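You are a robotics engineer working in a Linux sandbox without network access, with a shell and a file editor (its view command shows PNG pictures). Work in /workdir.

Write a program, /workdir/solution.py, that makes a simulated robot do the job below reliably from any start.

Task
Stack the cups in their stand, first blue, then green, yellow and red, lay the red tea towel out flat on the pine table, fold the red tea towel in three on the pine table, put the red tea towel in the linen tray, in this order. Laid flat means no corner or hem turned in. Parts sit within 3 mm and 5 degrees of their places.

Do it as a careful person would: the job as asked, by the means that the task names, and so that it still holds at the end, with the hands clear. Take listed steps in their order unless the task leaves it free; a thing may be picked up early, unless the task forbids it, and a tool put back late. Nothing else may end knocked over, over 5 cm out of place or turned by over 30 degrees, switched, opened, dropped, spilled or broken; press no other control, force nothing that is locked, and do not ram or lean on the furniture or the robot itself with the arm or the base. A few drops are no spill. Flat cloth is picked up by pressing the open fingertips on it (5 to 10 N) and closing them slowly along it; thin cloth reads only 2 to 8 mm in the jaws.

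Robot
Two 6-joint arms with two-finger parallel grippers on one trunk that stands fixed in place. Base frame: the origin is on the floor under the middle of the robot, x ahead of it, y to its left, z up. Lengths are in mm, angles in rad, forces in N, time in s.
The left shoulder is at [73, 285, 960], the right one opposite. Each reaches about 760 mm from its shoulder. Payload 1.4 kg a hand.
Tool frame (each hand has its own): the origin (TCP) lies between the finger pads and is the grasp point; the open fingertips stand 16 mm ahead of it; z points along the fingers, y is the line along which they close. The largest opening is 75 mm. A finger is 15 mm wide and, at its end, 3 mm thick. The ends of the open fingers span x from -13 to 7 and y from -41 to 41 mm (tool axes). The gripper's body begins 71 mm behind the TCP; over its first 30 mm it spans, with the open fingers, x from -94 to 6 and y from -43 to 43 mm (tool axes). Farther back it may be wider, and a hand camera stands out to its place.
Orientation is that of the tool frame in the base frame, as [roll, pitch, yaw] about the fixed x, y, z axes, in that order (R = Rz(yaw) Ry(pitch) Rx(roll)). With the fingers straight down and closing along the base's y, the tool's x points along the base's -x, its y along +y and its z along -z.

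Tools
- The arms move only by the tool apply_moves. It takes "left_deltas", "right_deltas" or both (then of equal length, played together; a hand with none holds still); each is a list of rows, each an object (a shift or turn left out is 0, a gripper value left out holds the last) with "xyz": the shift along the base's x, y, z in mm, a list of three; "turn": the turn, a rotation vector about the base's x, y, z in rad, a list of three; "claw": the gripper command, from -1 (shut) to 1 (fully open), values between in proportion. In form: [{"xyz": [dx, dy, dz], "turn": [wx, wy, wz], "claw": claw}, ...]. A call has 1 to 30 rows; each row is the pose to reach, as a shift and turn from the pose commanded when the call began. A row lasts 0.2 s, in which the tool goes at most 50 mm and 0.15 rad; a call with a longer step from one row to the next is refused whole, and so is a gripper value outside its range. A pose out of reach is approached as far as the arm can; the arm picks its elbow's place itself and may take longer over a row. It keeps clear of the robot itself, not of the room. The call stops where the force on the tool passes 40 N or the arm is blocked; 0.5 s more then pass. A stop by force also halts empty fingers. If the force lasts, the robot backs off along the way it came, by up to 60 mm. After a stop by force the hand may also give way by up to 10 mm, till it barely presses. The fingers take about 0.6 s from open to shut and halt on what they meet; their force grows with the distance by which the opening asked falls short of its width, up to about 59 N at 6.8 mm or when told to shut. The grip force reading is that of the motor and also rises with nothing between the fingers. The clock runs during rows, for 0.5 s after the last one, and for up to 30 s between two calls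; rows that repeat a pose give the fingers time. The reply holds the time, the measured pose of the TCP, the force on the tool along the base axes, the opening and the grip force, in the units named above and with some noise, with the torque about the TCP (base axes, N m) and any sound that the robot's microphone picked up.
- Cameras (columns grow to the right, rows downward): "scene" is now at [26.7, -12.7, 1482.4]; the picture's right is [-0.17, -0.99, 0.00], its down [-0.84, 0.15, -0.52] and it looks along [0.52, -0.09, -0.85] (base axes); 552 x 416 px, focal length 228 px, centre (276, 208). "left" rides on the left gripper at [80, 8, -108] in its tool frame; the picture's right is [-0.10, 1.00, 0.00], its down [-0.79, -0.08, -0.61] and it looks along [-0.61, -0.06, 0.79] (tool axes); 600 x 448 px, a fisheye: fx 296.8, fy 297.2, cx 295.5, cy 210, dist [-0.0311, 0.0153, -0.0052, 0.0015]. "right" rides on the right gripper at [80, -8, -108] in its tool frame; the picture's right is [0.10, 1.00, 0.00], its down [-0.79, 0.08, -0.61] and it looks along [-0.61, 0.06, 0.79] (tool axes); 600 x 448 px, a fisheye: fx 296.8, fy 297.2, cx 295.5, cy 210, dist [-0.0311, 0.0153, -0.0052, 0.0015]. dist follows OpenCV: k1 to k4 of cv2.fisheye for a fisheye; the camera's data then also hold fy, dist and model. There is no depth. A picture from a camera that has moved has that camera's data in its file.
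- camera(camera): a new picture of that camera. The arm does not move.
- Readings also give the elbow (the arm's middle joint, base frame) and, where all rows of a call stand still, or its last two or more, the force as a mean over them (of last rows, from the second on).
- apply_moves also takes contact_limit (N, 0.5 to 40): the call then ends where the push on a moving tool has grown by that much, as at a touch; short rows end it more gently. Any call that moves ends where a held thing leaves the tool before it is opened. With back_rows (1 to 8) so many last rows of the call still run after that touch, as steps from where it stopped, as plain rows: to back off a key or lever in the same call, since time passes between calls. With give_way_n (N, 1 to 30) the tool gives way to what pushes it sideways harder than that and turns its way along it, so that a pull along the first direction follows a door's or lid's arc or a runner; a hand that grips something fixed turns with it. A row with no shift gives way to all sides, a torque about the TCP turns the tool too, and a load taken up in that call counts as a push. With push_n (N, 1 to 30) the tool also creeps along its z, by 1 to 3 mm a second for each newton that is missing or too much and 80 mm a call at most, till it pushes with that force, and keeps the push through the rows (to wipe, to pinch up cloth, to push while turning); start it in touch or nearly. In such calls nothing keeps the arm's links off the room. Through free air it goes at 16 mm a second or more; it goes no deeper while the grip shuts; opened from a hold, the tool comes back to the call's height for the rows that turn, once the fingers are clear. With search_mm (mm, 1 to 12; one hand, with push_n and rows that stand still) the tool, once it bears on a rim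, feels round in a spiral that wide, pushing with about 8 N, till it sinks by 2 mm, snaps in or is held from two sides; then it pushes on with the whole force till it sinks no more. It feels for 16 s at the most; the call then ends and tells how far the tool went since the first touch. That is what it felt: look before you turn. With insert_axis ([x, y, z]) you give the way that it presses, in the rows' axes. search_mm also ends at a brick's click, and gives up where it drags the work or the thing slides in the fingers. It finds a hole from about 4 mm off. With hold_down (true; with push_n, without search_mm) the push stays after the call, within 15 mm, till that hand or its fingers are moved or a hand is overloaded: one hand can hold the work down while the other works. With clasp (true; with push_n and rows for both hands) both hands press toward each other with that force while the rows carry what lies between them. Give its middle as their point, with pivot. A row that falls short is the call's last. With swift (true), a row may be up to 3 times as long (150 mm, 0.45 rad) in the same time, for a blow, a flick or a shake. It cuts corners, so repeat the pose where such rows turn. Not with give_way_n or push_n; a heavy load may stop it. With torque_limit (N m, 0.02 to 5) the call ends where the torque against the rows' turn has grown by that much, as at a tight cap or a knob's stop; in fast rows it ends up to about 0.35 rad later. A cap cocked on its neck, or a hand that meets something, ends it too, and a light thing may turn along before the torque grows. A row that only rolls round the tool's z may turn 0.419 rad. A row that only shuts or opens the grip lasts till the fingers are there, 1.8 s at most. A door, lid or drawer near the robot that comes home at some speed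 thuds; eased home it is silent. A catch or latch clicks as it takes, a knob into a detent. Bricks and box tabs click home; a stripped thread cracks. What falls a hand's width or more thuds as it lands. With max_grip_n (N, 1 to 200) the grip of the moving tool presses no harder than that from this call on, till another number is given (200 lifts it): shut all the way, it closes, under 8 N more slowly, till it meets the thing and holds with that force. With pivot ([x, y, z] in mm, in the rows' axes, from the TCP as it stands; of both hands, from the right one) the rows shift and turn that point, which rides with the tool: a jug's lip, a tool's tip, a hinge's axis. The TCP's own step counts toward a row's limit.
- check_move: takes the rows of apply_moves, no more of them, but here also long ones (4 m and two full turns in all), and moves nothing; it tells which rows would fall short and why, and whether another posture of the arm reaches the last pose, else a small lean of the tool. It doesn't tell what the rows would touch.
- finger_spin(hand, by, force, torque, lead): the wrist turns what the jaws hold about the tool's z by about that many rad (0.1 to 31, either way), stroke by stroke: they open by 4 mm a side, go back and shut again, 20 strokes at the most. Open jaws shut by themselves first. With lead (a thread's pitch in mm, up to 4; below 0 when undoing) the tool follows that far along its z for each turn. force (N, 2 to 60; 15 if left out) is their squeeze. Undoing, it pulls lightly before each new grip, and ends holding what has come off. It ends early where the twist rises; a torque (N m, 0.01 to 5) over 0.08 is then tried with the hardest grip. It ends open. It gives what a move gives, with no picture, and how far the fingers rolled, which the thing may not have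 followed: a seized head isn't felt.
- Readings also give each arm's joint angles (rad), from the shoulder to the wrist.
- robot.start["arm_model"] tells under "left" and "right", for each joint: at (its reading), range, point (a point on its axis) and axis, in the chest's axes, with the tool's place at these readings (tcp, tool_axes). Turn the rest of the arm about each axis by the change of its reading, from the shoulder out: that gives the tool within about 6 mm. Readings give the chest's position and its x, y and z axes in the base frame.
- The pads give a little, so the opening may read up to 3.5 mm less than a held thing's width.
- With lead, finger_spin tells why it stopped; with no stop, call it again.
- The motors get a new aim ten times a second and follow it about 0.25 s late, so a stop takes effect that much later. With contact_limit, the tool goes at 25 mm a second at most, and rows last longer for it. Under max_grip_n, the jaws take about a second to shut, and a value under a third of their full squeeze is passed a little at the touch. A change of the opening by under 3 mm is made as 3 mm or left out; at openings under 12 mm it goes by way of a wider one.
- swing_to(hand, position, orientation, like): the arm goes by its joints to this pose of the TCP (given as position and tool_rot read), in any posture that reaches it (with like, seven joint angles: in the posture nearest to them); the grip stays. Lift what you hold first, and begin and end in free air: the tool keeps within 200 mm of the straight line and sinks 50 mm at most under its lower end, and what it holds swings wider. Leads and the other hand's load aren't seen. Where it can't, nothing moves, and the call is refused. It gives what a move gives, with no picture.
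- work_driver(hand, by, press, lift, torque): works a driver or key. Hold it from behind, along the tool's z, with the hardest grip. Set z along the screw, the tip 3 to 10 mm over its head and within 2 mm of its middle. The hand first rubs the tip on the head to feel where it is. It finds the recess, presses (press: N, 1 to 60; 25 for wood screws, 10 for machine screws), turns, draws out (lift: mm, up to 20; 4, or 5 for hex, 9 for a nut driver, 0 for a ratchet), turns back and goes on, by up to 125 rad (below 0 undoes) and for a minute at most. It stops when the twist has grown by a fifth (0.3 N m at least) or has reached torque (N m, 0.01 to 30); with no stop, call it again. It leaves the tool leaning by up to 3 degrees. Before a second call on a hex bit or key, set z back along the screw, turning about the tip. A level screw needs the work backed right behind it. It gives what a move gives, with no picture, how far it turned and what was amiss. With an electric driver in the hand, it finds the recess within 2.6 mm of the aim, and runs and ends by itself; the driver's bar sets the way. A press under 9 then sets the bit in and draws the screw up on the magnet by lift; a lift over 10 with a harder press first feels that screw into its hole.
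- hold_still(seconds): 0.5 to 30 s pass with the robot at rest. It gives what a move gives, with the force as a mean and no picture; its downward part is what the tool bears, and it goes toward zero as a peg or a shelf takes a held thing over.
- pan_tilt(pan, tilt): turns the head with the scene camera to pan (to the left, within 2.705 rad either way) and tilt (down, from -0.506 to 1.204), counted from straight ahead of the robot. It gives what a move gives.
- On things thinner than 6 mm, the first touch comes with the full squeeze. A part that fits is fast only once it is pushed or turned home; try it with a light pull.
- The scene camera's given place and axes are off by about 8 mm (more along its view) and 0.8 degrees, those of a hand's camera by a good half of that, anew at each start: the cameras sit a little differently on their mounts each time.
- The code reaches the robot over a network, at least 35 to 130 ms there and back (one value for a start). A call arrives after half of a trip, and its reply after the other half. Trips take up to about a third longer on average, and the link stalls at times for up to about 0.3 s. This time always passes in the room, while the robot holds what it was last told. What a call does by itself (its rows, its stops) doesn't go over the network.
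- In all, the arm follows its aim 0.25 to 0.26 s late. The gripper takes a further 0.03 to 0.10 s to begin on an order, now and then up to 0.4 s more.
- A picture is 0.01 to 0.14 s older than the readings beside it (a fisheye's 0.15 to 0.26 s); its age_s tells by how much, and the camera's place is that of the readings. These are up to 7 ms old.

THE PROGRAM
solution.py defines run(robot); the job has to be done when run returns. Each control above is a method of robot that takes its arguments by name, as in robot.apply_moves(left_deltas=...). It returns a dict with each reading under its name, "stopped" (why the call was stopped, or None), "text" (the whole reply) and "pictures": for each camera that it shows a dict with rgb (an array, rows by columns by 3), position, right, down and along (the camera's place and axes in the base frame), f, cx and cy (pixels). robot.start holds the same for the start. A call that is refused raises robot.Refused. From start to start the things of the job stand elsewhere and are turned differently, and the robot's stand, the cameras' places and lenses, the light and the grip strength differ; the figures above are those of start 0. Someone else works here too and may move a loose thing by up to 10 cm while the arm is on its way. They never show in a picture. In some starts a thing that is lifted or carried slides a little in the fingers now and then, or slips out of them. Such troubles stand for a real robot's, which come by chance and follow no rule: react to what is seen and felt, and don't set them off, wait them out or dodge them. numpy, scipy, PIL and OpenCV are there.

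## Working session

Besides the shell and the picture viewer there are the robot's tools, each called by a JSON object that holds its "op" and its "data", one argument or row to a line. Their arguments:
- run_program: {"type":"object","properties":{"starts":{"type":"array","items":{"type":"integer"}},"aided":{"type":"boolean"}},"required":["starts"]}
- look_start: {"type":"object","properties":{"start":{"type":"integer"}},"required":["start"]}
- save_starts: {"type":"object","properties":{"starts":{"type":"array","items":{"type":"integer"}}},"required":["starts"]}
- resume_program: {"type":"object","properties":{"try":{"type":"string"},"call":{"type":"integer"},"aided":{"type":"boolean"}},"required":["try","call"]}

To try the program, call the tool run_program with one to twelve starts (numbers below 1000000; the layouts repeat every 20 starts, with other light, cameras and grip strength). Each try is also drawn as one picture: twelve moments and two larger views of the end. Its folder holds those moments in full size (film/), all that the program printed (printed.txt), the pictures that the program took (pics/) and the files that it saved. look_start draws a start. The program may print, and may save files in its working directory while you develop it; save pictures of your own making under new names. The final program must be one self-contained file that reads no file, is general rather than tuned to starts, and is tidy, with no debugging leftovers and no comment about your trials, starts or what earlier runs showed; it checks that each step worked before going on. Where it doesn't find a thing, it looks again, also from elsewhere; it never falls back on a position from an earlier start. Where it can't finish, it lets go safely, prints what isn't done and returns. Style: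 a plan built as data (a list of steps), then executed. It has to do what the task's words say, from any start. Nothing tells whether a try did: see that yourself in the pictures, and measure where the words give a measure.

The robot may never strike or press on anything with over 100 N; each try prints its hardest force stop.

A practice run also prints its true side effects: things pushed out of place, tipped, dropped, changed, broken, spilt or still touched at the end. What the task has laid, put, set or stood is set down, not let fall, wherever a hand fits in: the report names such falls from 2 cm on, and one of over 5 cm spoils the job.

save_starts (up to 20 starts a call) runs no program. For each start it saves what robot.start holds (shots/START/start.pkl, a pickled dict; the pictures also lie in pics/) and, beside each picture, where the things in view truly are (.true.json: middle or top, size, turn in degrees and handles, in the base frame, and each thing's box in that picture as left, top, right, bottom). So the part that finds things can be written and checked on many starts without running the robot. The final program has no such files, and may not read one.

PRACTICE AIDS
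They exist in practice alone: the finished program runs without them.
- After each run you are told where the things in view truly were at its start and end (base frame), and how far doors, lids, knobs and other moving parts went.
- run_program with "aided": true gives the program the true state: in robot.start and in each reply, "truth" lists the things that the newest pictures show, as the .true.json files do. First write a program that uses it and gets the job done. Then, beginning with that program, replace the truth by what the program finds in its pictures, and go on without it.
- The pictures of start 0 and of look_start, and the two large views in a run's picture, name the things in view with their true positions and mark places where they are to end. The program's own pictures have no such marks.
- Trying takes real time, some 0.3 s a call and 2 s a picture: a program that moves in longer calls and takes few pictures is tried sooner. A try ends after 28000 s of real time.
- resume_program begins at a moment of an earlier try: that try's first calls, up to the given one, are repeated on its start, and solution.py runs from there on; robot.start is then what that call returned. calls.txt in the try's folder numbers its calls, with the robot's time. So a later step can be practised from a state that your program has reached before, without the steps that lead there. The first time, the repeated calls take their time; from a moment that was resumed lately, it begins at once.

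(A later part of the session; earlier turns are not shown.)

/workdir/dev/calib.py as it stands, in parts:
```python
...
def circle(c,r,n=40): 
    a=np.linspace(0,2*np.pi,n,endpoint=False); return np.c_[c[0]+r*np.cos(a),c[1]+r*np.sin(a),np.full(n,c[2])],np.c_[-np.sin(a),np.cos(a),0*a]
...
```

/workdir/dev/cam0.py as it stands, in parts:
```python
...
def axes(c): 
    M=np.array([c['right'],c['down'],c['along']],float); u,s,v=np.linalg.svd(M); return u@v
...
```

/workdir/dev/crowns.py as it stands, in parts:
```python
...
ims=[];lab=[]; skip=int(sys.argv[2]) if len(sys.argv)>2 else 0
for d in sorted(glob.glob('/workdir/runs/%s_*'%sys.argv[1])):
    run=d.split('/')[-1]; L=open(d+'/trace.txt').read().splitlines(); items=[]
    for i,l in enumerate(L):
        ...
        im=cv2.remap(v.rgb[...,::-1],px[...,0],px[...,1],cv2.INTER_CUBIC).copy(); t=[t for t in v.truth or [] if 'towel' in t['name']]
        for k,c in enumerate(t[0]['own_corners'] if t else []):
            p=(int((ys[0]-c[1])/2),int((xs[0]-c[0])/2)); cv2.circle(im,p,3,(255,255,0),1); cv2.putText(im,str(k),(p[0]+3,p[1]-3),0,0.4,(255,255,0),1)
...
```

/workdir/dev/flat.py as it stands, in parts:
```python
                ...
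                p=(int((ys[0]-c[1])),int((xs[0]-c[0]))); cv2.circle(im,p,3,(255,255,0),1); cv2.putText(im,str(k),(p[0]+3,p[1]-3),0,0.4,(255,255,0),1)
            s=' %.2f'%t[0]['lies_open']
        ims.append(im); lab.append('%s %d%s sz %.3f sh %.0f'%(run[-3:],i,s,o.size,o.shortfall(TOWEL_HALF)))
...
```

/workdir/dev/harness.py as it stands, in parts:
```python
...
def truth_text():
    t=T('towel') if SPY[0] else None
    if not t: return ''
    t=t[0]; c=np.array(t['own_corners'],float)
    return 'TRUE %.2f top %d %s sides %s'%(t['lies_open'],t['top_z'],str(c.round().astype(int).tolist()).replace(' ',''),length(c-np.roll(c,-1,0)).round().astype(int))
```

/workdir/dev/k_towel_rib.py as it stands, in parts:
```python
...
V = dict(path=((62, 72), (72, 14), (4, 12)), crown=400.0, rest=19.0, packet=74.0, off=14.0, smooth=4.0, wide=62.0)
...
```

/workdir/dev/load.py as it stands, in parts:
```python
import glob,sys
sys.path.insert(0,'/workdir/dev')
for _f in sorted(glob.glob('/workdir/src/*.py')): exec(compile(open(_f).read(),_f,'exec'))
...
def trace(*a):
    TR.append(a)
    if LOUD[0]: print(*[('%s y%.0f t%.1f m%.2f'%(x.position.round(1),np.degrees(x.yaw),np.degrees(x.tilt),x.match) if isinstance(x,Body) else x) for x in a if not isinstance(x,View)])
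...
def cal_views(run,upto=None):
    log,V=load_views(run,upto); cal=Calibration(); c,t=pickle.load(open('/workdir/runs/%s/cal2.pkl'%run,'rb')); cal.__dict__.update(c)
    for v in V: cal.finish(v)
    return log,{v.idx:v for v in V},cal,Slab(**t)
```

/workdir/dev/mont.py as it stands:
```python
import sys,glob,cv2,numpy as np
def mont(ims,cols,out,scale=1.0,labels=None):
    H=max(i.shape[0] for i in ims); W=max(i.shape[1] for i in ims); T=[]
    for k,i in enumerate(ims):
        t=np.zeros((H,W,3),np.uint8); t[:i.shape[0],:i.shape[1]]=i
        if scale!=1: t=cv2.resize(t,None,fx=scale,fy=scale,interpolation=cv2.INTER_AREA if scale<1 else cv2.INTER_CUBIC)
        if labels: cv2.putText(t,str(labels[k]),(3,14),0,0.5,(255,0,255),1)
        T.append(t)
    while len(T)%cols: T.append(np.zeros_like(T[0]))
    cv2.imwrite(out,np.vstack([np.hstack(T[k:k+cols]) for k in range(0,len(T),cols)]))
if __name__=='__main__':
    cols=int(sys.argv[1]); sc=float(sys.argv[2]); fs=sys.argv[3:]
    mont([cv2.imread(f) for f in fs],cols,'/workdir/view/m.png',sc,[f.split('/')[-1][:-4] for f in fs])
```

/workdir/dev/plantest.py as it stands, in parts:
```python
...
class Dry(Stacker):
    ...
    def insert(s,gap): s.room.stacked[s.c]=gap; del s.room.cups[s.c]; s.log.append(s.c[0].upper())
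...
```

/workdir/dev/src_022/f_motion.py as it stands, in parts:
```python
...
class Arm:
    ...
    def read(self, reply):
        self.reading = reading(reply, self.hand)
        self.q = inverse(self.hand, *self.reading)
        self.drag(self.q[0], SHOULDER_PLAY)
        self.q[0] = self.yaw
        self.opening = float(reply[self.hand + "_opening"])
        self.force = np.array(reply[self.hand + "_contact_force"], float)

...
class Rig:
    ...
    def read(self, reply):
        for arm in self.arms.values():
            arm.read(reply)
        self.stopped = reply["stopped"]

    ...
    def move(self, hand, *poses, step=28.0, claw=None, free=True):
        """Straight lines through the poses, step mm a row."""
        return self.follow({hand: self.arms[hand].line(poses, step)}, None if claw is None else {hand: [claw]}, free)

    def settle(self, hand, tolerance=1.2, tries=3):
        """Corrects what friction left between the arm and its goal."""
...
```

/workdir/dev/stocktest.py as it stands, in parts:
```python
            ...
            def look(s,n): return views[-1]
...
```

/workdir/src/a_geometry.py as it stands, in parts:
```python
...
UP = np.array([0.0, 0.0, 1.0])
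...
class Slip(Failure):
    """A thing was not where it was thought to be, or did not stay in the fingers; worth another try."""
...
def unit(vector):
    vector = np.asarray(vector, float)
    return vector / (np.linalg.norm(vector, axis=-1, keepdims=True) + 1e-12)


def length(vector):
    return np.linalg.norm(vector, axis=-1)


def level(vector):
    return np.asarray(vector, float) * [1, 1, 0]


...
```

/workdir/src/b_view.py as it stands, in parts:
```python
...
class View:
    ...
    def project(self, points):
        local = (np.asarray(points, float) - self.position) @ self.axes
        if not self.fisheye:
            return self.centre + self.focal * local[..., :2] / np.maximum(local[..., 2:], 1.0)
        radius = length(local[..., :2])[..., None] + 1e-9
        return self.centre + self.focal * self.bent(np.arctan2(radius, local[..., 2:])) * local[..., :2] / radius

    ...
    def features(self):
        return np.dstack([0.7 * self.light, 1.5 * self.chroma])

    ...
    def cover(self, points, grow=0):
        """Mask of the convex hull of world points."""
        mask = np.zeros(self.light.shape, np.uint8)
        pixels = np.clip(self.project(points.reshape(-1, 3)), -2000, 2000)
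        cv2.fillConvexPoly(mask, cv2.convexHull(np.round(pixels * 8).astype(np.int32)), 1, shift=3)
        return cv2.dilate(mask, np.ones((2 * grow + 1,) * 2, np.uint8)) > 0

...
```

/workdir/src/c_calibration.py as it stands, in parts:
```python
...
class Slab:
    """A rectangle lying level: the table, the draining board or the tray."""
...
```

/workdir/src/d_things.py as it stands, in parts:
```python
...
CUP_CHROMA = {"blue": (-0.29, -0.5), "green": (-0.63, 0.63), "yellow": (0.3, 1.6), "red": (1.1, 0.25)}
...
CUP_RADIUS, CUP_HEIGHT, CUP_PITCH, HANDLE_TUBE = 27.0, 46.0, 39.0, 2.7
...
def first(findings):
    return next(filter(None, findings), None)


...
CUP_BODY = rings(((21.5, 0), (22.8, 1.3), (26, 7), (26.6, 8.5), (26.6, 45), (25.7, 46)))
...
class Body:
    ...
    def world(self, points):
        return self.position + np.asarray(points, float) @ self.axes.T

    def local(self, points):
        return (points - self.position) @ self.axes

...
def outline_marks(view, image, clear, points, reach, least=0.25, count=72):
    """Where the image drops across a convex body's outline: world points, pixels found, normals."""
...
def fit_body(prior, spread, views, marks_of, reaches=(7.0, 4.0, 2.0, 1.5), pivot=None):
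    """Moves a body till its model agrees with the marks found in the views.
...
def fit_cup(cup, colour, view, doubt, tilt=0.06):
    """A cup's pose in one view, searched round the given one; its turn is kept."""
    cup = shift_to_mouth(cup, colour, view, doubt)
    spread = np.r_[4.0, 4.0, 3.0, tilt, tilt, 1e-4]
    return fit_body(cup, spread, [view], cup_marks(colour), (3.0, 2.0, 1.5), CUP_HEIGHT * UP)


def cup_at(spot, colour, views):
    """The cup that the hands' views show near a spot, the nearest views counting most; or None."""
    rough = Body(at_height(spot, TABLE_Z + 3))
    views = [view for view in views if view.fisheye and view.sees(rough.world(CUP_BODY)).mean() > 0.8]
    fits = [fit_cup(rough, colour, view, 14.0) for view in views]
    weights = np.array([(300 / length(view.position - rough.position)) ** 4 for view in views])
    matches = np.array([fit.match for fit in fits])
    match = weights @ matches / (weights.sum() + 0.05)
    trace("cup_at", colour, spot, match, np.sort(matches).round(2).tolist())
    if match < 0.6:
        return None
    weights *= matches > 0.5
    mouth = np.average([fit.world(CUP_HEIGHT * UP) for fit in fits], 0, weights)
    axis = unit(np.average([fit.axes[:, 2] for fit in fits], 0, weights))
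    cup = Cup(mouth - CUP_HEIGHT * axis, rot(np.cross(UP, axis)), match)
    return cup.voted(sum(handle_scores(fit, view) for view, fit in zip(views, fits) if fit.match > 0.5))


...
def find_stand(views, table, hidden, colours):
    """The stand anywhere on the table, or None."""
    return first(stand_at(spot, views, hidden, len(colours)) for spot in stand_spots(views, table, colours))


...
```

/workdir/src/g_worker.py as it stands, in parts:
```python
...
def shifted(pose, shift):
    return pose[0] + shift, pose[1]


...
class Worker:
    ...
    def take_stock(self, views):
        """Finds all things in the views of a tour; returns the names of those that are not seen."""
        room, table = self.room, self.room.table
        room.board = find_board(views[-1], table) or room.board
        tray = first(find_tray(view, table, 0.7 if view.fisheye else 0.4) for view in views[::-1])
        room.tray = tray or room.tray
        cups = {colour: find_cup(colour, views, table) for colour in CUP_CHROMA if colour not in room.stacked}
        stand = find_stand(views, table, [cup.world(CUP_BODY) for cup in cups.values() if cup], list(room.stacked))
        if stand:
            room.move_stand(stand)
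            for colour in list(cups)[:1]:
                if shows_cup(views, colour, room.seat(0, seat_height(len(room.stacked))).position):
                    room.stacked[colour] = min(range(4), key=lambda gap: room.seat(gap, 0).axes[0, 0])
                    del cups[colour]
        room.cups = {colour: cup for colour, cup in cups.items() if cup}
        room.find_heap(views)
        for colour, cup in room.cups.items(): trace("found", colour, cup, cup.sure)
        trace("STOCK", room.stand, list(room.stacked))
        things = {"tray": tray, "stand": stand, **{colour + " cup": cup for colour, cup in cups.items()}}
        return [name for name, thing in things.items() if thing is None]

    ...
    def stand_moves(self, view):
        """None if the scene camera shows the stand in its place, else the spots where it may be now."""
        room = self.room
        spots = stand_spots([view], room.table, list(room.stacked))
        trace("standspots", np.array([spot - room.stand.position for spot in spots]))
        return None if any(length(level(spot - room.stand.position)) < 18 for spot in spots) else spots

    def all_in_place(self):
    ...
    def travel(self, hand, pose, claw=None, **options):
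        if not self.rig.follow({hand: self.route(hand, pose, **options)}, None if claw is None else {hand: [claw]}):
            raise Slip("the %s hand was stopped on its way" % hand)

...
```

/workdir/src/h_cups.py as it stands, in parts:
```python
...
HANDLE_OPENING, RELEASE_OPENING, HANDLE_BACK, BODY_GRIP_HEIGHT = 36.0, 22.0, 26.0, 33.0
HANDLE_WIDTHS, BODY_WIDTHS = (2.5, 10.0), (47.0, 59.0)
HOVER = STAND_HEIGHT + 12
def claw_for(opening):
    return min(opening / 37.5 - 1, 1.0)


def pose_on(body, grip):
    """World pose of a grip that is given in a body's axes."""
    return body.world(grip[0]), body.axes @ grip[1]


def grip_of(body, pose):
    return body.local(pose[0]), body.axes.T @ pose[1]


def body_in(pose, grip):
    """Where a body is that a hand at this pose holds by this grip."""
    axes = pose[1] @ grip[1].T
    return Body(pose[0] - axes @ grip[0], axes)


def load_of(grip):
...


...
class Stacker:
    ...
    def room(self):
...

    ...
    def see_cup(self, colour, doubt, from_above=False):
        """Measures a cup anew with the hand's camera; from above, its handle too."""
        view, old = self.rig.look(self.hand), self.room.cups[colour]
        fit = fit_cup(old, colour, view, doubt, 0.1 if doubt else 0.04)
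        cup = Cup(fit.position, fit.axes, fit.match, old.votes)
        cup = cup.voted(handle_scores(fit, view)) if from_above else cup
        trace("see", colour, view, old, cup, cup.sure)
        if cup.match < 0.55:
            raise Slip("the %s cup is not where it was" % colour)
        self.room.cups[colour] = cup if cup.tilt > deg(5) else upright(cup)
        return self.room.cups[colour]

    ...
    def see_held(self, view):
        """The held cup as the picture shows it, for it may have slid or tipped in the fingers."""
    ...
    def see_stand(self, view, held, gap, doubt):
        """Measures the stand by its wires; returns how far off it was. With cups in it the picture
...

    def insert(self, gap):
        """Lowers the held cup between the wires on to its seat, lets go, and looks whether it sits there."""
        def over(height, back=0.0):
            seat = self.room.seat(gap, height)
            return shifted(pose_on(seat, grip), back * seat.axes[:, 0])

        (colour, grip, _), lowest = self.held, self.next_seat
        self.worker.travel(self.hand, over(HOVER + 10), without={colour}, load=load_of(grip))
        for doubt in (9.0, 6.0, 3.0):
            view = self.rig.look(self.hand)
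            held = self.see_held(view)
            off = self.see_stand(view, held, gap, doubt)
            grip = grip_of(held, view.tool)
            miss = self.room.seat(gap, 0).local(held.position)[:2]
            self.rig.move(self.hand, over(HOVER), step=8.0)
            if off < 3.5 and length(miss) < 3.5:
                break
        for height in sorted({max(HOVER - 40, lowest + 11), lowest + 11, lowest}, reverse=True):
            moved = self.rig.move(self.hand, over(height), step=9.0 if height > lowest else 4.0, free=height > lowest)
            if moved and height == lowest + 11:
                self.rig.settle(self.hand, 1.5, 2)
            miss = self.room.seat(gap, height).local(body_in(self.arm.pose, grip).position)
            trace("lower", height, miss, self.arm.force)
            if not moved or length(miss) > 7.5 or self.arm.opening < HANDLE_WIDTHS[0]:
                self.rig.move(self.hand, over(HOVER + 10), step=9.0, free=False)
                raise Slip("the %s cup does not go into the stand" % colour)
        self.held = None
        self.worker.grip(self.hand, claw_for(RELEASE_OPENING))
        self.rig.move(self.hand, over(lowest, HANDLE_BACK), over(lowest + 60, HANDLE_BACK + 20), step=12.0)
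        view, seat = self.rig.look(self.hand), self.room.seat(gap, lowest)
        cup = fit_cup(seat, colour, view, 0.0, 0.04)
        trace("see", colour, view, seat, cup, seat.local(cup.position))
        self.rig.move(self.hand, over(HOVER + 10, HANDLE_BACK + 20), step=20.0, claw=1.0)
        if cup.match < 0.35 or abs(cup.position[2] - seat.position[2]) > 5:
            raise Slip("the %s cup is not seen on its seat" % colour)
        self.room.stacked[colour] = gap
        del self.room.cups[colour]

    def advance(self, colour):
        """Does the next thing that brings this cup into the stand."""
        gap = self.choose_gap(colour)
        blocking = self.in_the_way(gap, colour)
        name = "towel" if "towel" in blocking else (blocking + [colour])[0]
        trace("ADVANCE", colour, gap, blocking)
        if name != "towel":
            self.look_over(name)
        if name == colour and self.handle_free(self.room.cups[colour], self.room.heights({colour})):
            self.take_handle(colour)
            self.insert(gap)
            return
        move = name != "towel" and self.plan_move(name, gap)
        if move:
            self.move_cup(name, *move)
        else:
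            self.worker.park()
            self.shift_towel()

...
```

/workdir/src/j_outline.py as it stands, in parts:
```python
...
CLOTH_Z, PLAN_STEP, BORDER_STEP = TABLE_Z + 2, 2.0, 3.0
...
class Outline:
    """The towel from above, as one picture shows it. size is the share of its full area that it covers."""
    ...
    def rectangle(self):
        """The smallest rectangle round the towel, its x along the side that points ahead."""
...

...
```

View /workdir/view/m.png

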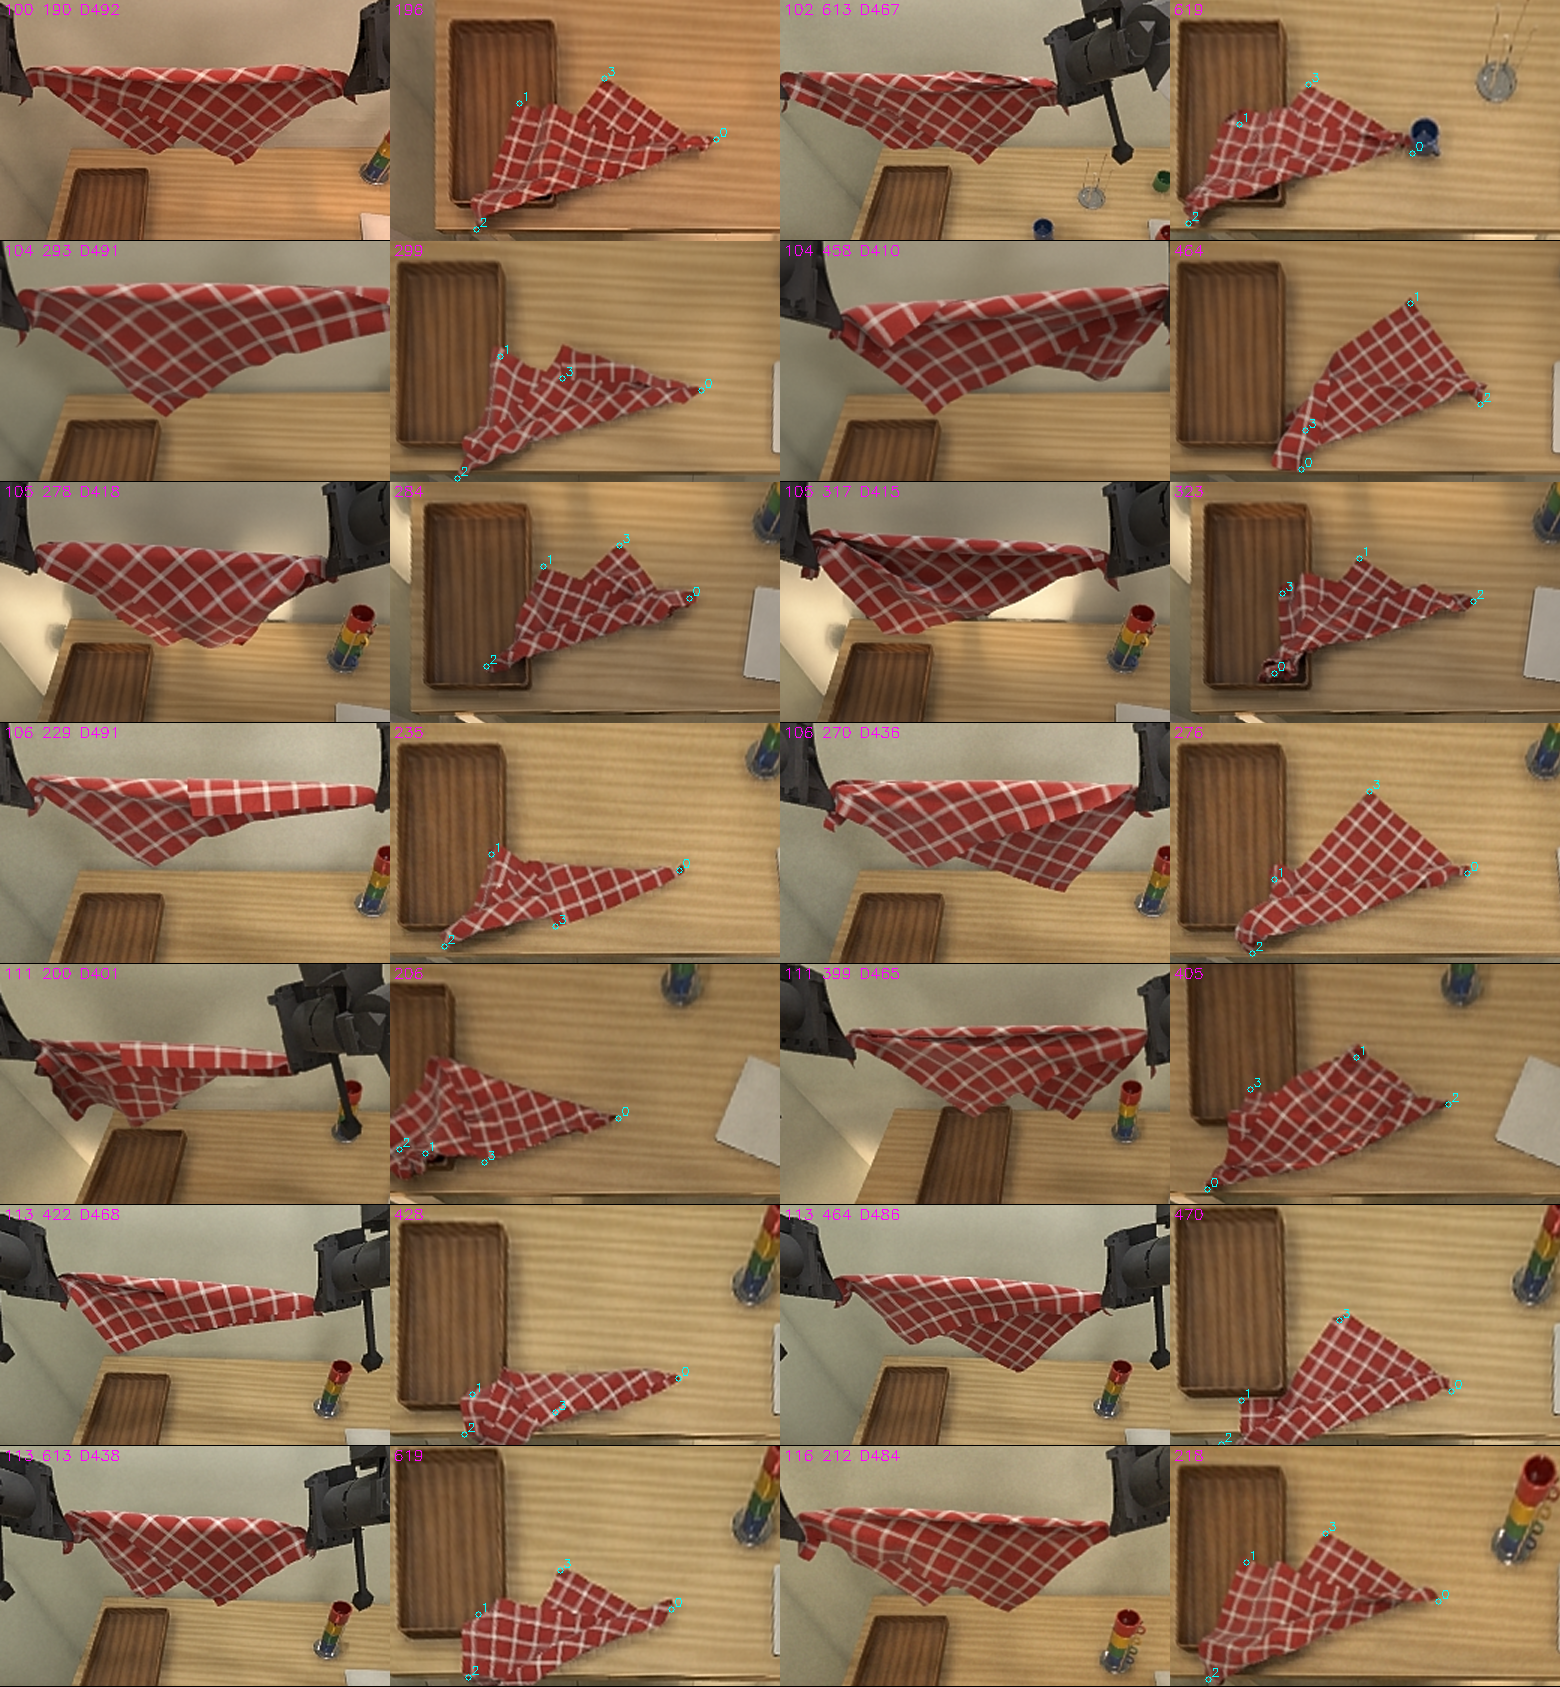

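```bash
cd /workdir && cat > dev/intray.py <<'EOF'
# intray.py RUN : packet before, hanging, and in the tray
import sys,re; sys.path.insert(0,'/workdir/dev')
from load import *
ims=[];lab=[]
for d in sorted(glob.glob('/workdir/runs/%s_*'%sys.argv[1])):
    run=d.split('/')[-1]; L=open(d+'/trace.txt').read().splitlines()
    if len(sys.argv)>2 and run.split('start')[1] not in sys.argv[2:]: continue
    k=[i for i,l in enumerate(L) if 'DONE fold' in l]
    if not k: continue
    a=int(L[k[-1]].split()[0]); log,V,cal,table=cal_views(run,set(range(a,a+40))); S=[v for v in V.values() if not v.fisheye]
    def plan(v,c,z):
        ys=np.arange(c[1]+190,c[1]-190,-1.); xs=np.arange(c[0]+190,c[0]-190,-1.)
        g=np.dstack([*np.meshgrid(xs,ys,indexing='ij'),np.full((len(xs),len(ys)),z)]); px=v.project(g).astype(np.float32)
        im=cv2.remap(v.rgb[...,::-1],px[...,0],px[...,1],cv2.INTER_CUBIC).copy(); t=[t for t in v.truth or [] if 'towel' in t['name']]
        for k,c in enumerate(t[0]['own_corners'] if t else []):
            p=(int((ys[0]-c[1])),int((xs[0]-c[0]))); cv2.circle(im,p,3,(255,255,0),1); cv2.putText(im,'%d z%d'%(k,c[2]-740),(p[0]+3,p[1]-3),0,0.4,(255,255,0),1)
        ims.append(im); lab.append('%s %d'%(run[-3:],v.idx)+(' %.2f top %d'%(t[0]['lies_open'],t[0]['top_z']) if t else ''))
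    area=Slab(table.centre,table.yaw,table.half+30,CLOTH_Z)
    plan(S[0],Outline(S[0],area).rectangle().centre,745.)
    for v in S[2:4]: ims.append(cv2.resize(v.rgb[40:330,0:290,::-1],(380,380),interpolation=cv2.INTER_CUBIC)); lab.append('%d'%v.idx)
    plan(S[-1],table.centre+[-35,365],752.)
mont(ims,4,'/workdir/view/m.png',1,lab)
EOF
python3 dev/intray.py 031
```

```text
(no output)
```

View /workdir/view/m.png

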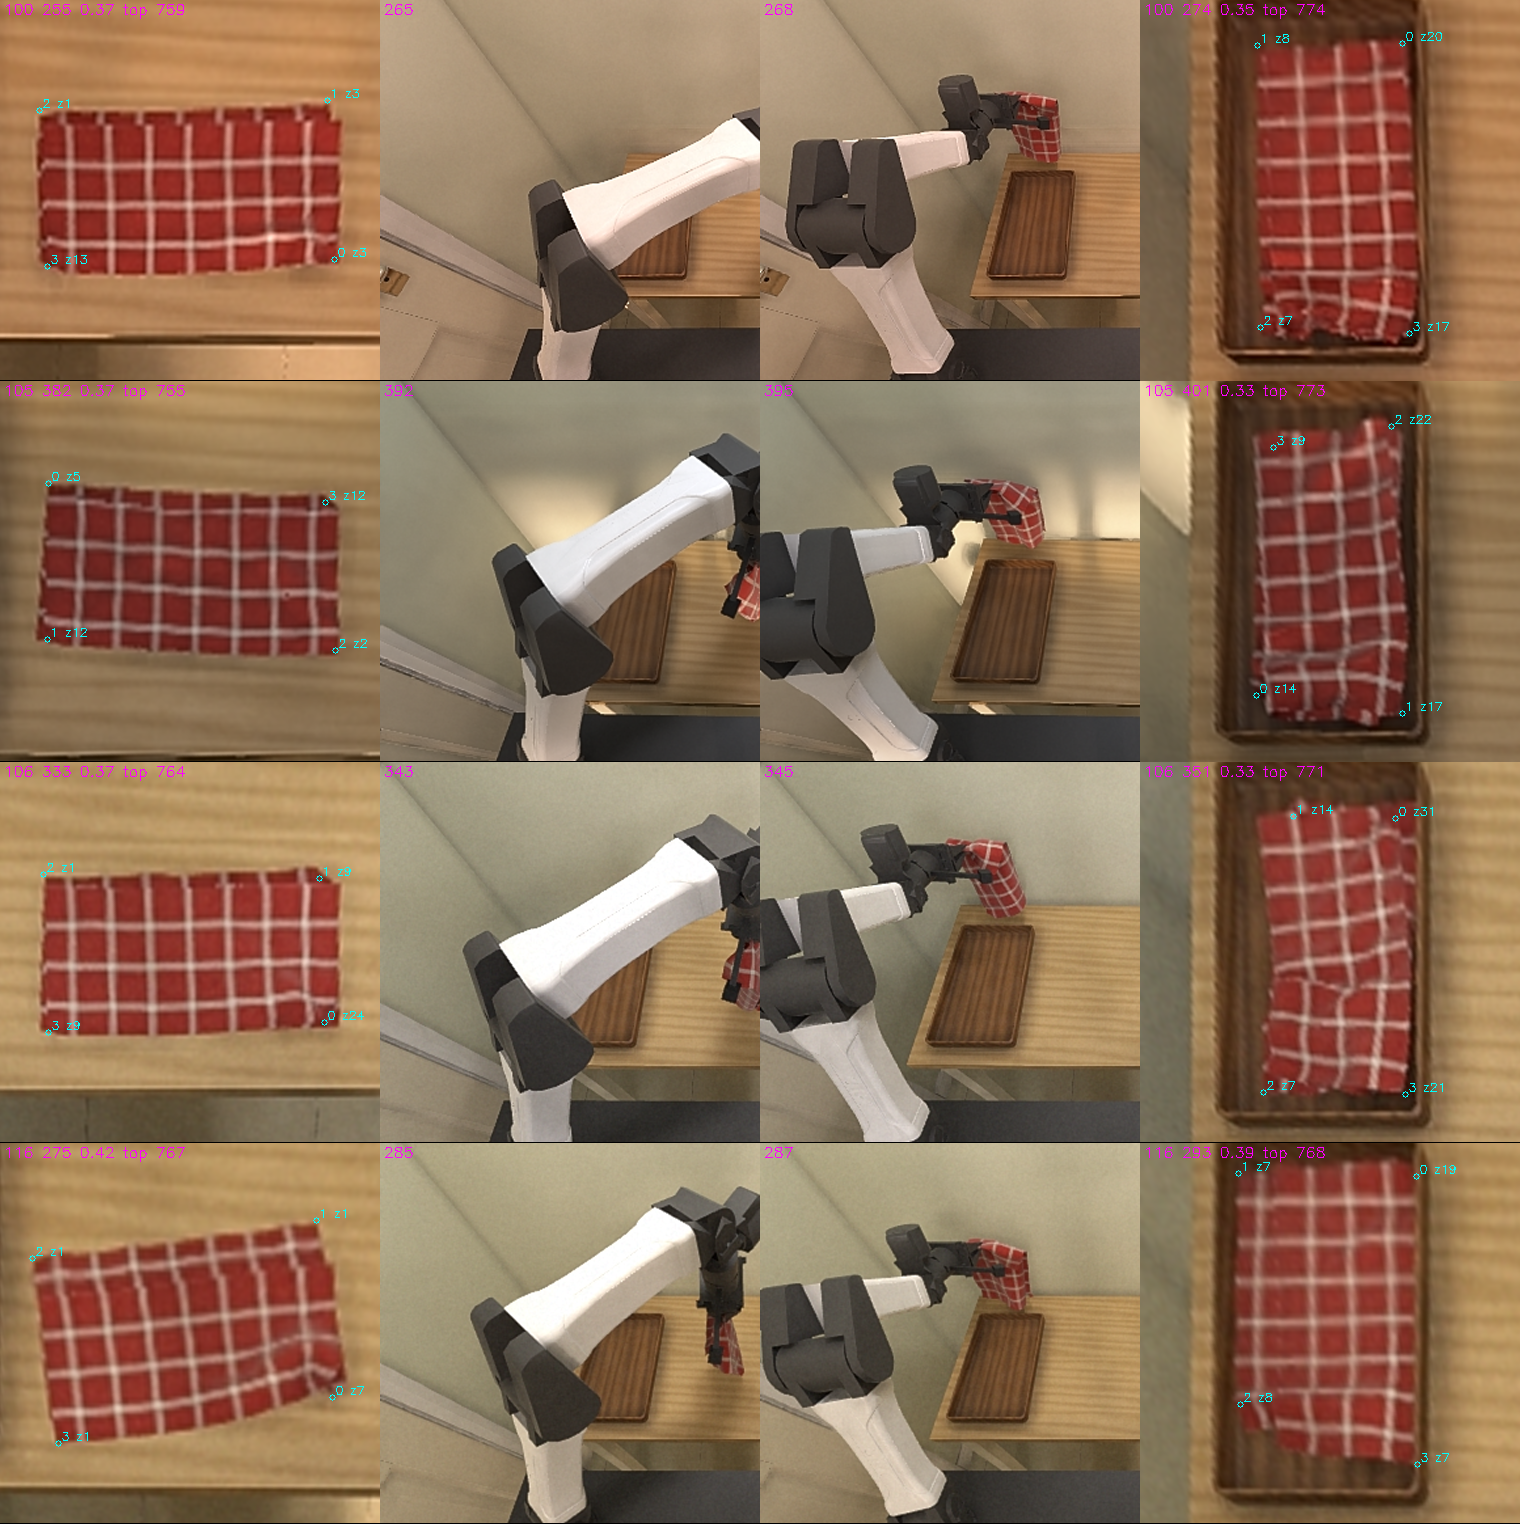

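```bash
cd /workdir && python3 - <<'EOF'
import re
def sub(path, old, new):
    s=open(path).read(); assert s.count(old)==1, (path, s.count(old), old[:60]); open(path,'w').write(s.replace(old,new))

sub('src/d_things.py','''def cup_at(spot, colour, views):''','''def fit_side(cup, colour, view):
    """A cup's pose in a close view from the side, where its shaded wall may show little of its colour."""
    image = view.features()
    like = -length(image - np.median(image[view.cover(cup.world(CUP_BODY)) & (view.clear > 0)], 0)).astype(np.float32)

    def marks(view, body, reach):
        return outline_marks(view, like, view.clear, body.world(CUP_BODY), reach, 0.1, 48)

    fit = fit_cup(cup, colour, view, 0.0, 0.04)
    if fit.match > 0.55:
        return fit
    return fit_body(cup, np.r_[2.0, 4.0, 3.0, 0.04, 0.04, 1e-4], [view], marks, (5.0, 3.0, 2.0, 1.5), CUP_HEIGHT * UP)


def cup_at(spot, colour, views):''')

sub('src/h_cups.py','''        fit = fit_cup(old, colour, view, doubt, 0.1 if doubt else 0.04)
''','''        fit = fit_cup(old, colour, view, doubt, 0.1) if doubt else fit_side(old, colour, view)
''')
s=open('src/h_cups.py').read()
a=s.index('    def insert(self, gap):'); b=s.index('    def advance(self, colour):')
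s=s[:a]+'''    def insert(self, gap):
        """Lowers the held cup between the wires till it bears on its seat, lets go, and looks whether it sits there."""
        def over(height, back=0.0):
            seat = self.room.seat(gap, height)
            return shifted(pose_on(seat, grip), back * seat.axes[:, 0])

        def miss(height):
            return self.room.seat(gap, height).local(body_in(self.arm.pose, grip).position)

        (colour, grip, _), lowest = self.held, self.next_seat
        self.worker.travel(self.hand, over(HOVER + 10), without={colour}, load=load_of(grip))
        for doubt in (9.0, 6.0, 3.0):
            view = self.rig.look(self.hand)
            held = self.see_held(view)
            off = self.see_stand(view, held, gap, doubt)
            grip = grip_of(held, view.tool)
            aside = self.room.seat(gap, 0).local(held.position)[:2]
            self.rig.move(self.hand, over(HOVER), step=8.0)
            if off < 3.5 and length(aside) < 3.5:
                break
        for height in sorted({max(HOVER - 40, lowest + 13), lowest + 13}, reverse=True):
            moved = self.rig.move(self.hand, over(height), step=9.0)
            if moved and height == lowest + 13:
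                self.rig.settle(self.hand, 1.5, 2)
            trace("lower", height, miss(height), self.arm.force)
            if not moved or length(miss(height)) > 7.5 or self.arm.opening < HANDLE_WIDTHS[0]:
                self.rig.move(self.hand, over(HOVER + 10), step=9.0, free=False)
                raise Slip("the %s cup does not go into the stand" % colour)
        for height in (lowest + 4, lowest - 1):
            moved = self.rig.move(self.hand, over(height), step=4.0, free=False)
            trace("lower", height, miss(height), self.arm.force)
            if not moved or miss(height)[2] > 2.5:
                break
        self.held = None
        self.worker.grip(self.hand, claw_for(RELEASE_OPENING))
        self.rig.move(self.hand, over(height, HANDLE_BACK), over(lowest + 60, HANDLE_BACK + 20), step=12.0)
        view, seat = self.rig.look(self.hand), self.room.seat(gap, lowest)
        cup = fit_side(seat, colour, view)
        trace("see", colour, view, seat, cup, seat.local(cup.position))
        self.rig.move(self.hand, over(HOVER + 10, HANDLE_BACK + 20), step=20.0, claw=1.0)
        if cup.match < 0.35 or abs(cup.position[2] - seat.position[2]) > 8:
            raise Slip("the %s cup is not seen on its seat" % colour)
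        self.room.stacked[colour] = gap
        del self.room.cups[colour]

'''+s[b:]
open('src/h_cups.py','w').write(s)

sub('src/g_worker.py','''        stand = find_stand(views, table, [cup.world(CUP_BODY) for cup in cups.values() if cup], list(room.stacked))
''','''        hidden = [cup.world(CUP_BODY) for cup in cups.values() if cup]
        stand = first(find_stand(views, table, hidden, list(CUP_CHROMA)[:len(room.stacked) + more]) for more in (0, 1))
''')
sub('src/g_worker.py','''        return None if any(length(level(spot - room.stand.position)) < 18 for spot in spots) else spots
''','''        away = unit(level(room.stand.position - view.position))
        shifts = [level(spot - room.stand.position) for spot in spots]
        return None if any(length(shift - 0.45 * (shift @ away) * away) < 17 for shift in shifts) else spots
''')
EOF
grep -n "lower" runs/031_start102/trace.txt | head -12; grep -n "lower" runs/031_start100/trace.txt | head -12; grep -n "lower" runs/031_start116/trace.txt | head -12
```

```text
49:68 124s lower 123.0 [ 1.  -1.3  1.2] [-0.4  0.5  0.8]
50:69 127s lower 17.0 [ 1.  -0.8 -0.8] [-2.9 -1.3  0.7]
51:70 128s lower 6.0 [-7.4 -0.4  7.9] [-2.8 -0.3  2.1]
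78:110 196s lower 123.0 [ 0.5  0.9 -0.7] [-0.3 -0.6  1.6]
79:112 201s lower 17.0 [ 0.3  0.2 -1.4] [-2.6 -0.2  0.1]
80:113 202s lower 6.0 [-4.6 -1.3  7.4] [-2.8  0.5  1.7]
105:151 268s lower 123.0 [-1.8  1.6  3. ] [-0.1 -0.5  1.1]
106:154 274s lower 17.0 [-0.1 -0.  -0.2] [ 1.1  0.7 -3.5]
107:155 275s lower 6.0 [-5.5 -0.5  7.2] [-4.3 -0.3  2.1]
134:194 343s lower 123.0 [ 0.3 -0.2  2.4] [0.9 0.4 0.6]
135:196 347s lower 17.0 [-0.9  0.1 -0. ] [-0.9 -0.3 -2.7]
136:197 349s lower 6.0 [-6.8  1.1  7.8] [-2.5 -0.4  2.4]
49:68 122s lower 123.0 [ 0.9  1.5 -1.5] [ 0.7  0.2 -0.9]
50:70 126s lower 17.0 [ 0.6  0.4 -1.2] [-4.4  1.  -0.4]
51:71 128s lower 6.0 [-0.3 -0.1  2.4] [-4.3  0.7  1.6]
79:102 178s lower 123.0 [0.4 0.4 0.3] [ 0.4 -0.1 -0.1]
80:104 182s lower 56.0 [ 0.4  0.2 -1.5] [ 0.1 -0.5 -1.7]
81:105 183s lower 45.0 [ 1.1 -0.2 -0.1] [-0.4 -0.6  0.6]
95:124 214s lower 123.0 [ 1.4  2.6 -6.6] [ 0.2  0.  -0.4]
96:125 215s lower 95.0 [-0.   0.6 -1.2] [ 0.9 -0.2 -0.1]
97:126 217s lower 84.0 [ 0.  -0.2  2.3] [-0.2 -0.2  0. ]
113:148 251s lower 134.0 [-0.1  1.  -3.4] [-1.5 -0.7 -1.5]
114:149 252s lower 123.0 [-0.8 -2.5  5.8] [-1.6 -1.4  1. ]
28:45 76s lower 123.0 [ 0.4  0.7 -0.3] [ 0.8 -0.7 -0.1]
29:46 79s lower 17.0 [0.6 0.5 0.5] [ 1.4 -0.4  0.6]
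30:47 80s lower 6.0 [-0.1  0.1  0.2] [0.3 0.3 1.1]
74:104 178s lower 123.0 [-0.2 -0.1 -0.3] [0.2 0.4 1. ]
75:105 181s lower 56.0 [1.  0.4 0.7] [-0.9  0.1  0.8]
76:106 182s lower 45.0 [-0.8  0.5 -0.2] [-0.7 -0.1  0.8]
100:136 242s lower 123.0 [ 0.3 -0.7  0.9] [ 0.3 -0.8  1. ]
101:137 243s lower 95.0 [-0.2  0.3 -1.2] [0.7 0.6 0.3]
102:138 245s lower 84.0 [-0.8  0.4  1.6] [ 0.1 -0.8 -0.1]
126:170 304s lower 134.0 [-0.4  0.2 -0.7] [ 0.6 -1.2  0.7]
127:171 305s lower 123.0 [-0.4 -0.   0.5] [-0.4 -1.1  0.3]
```

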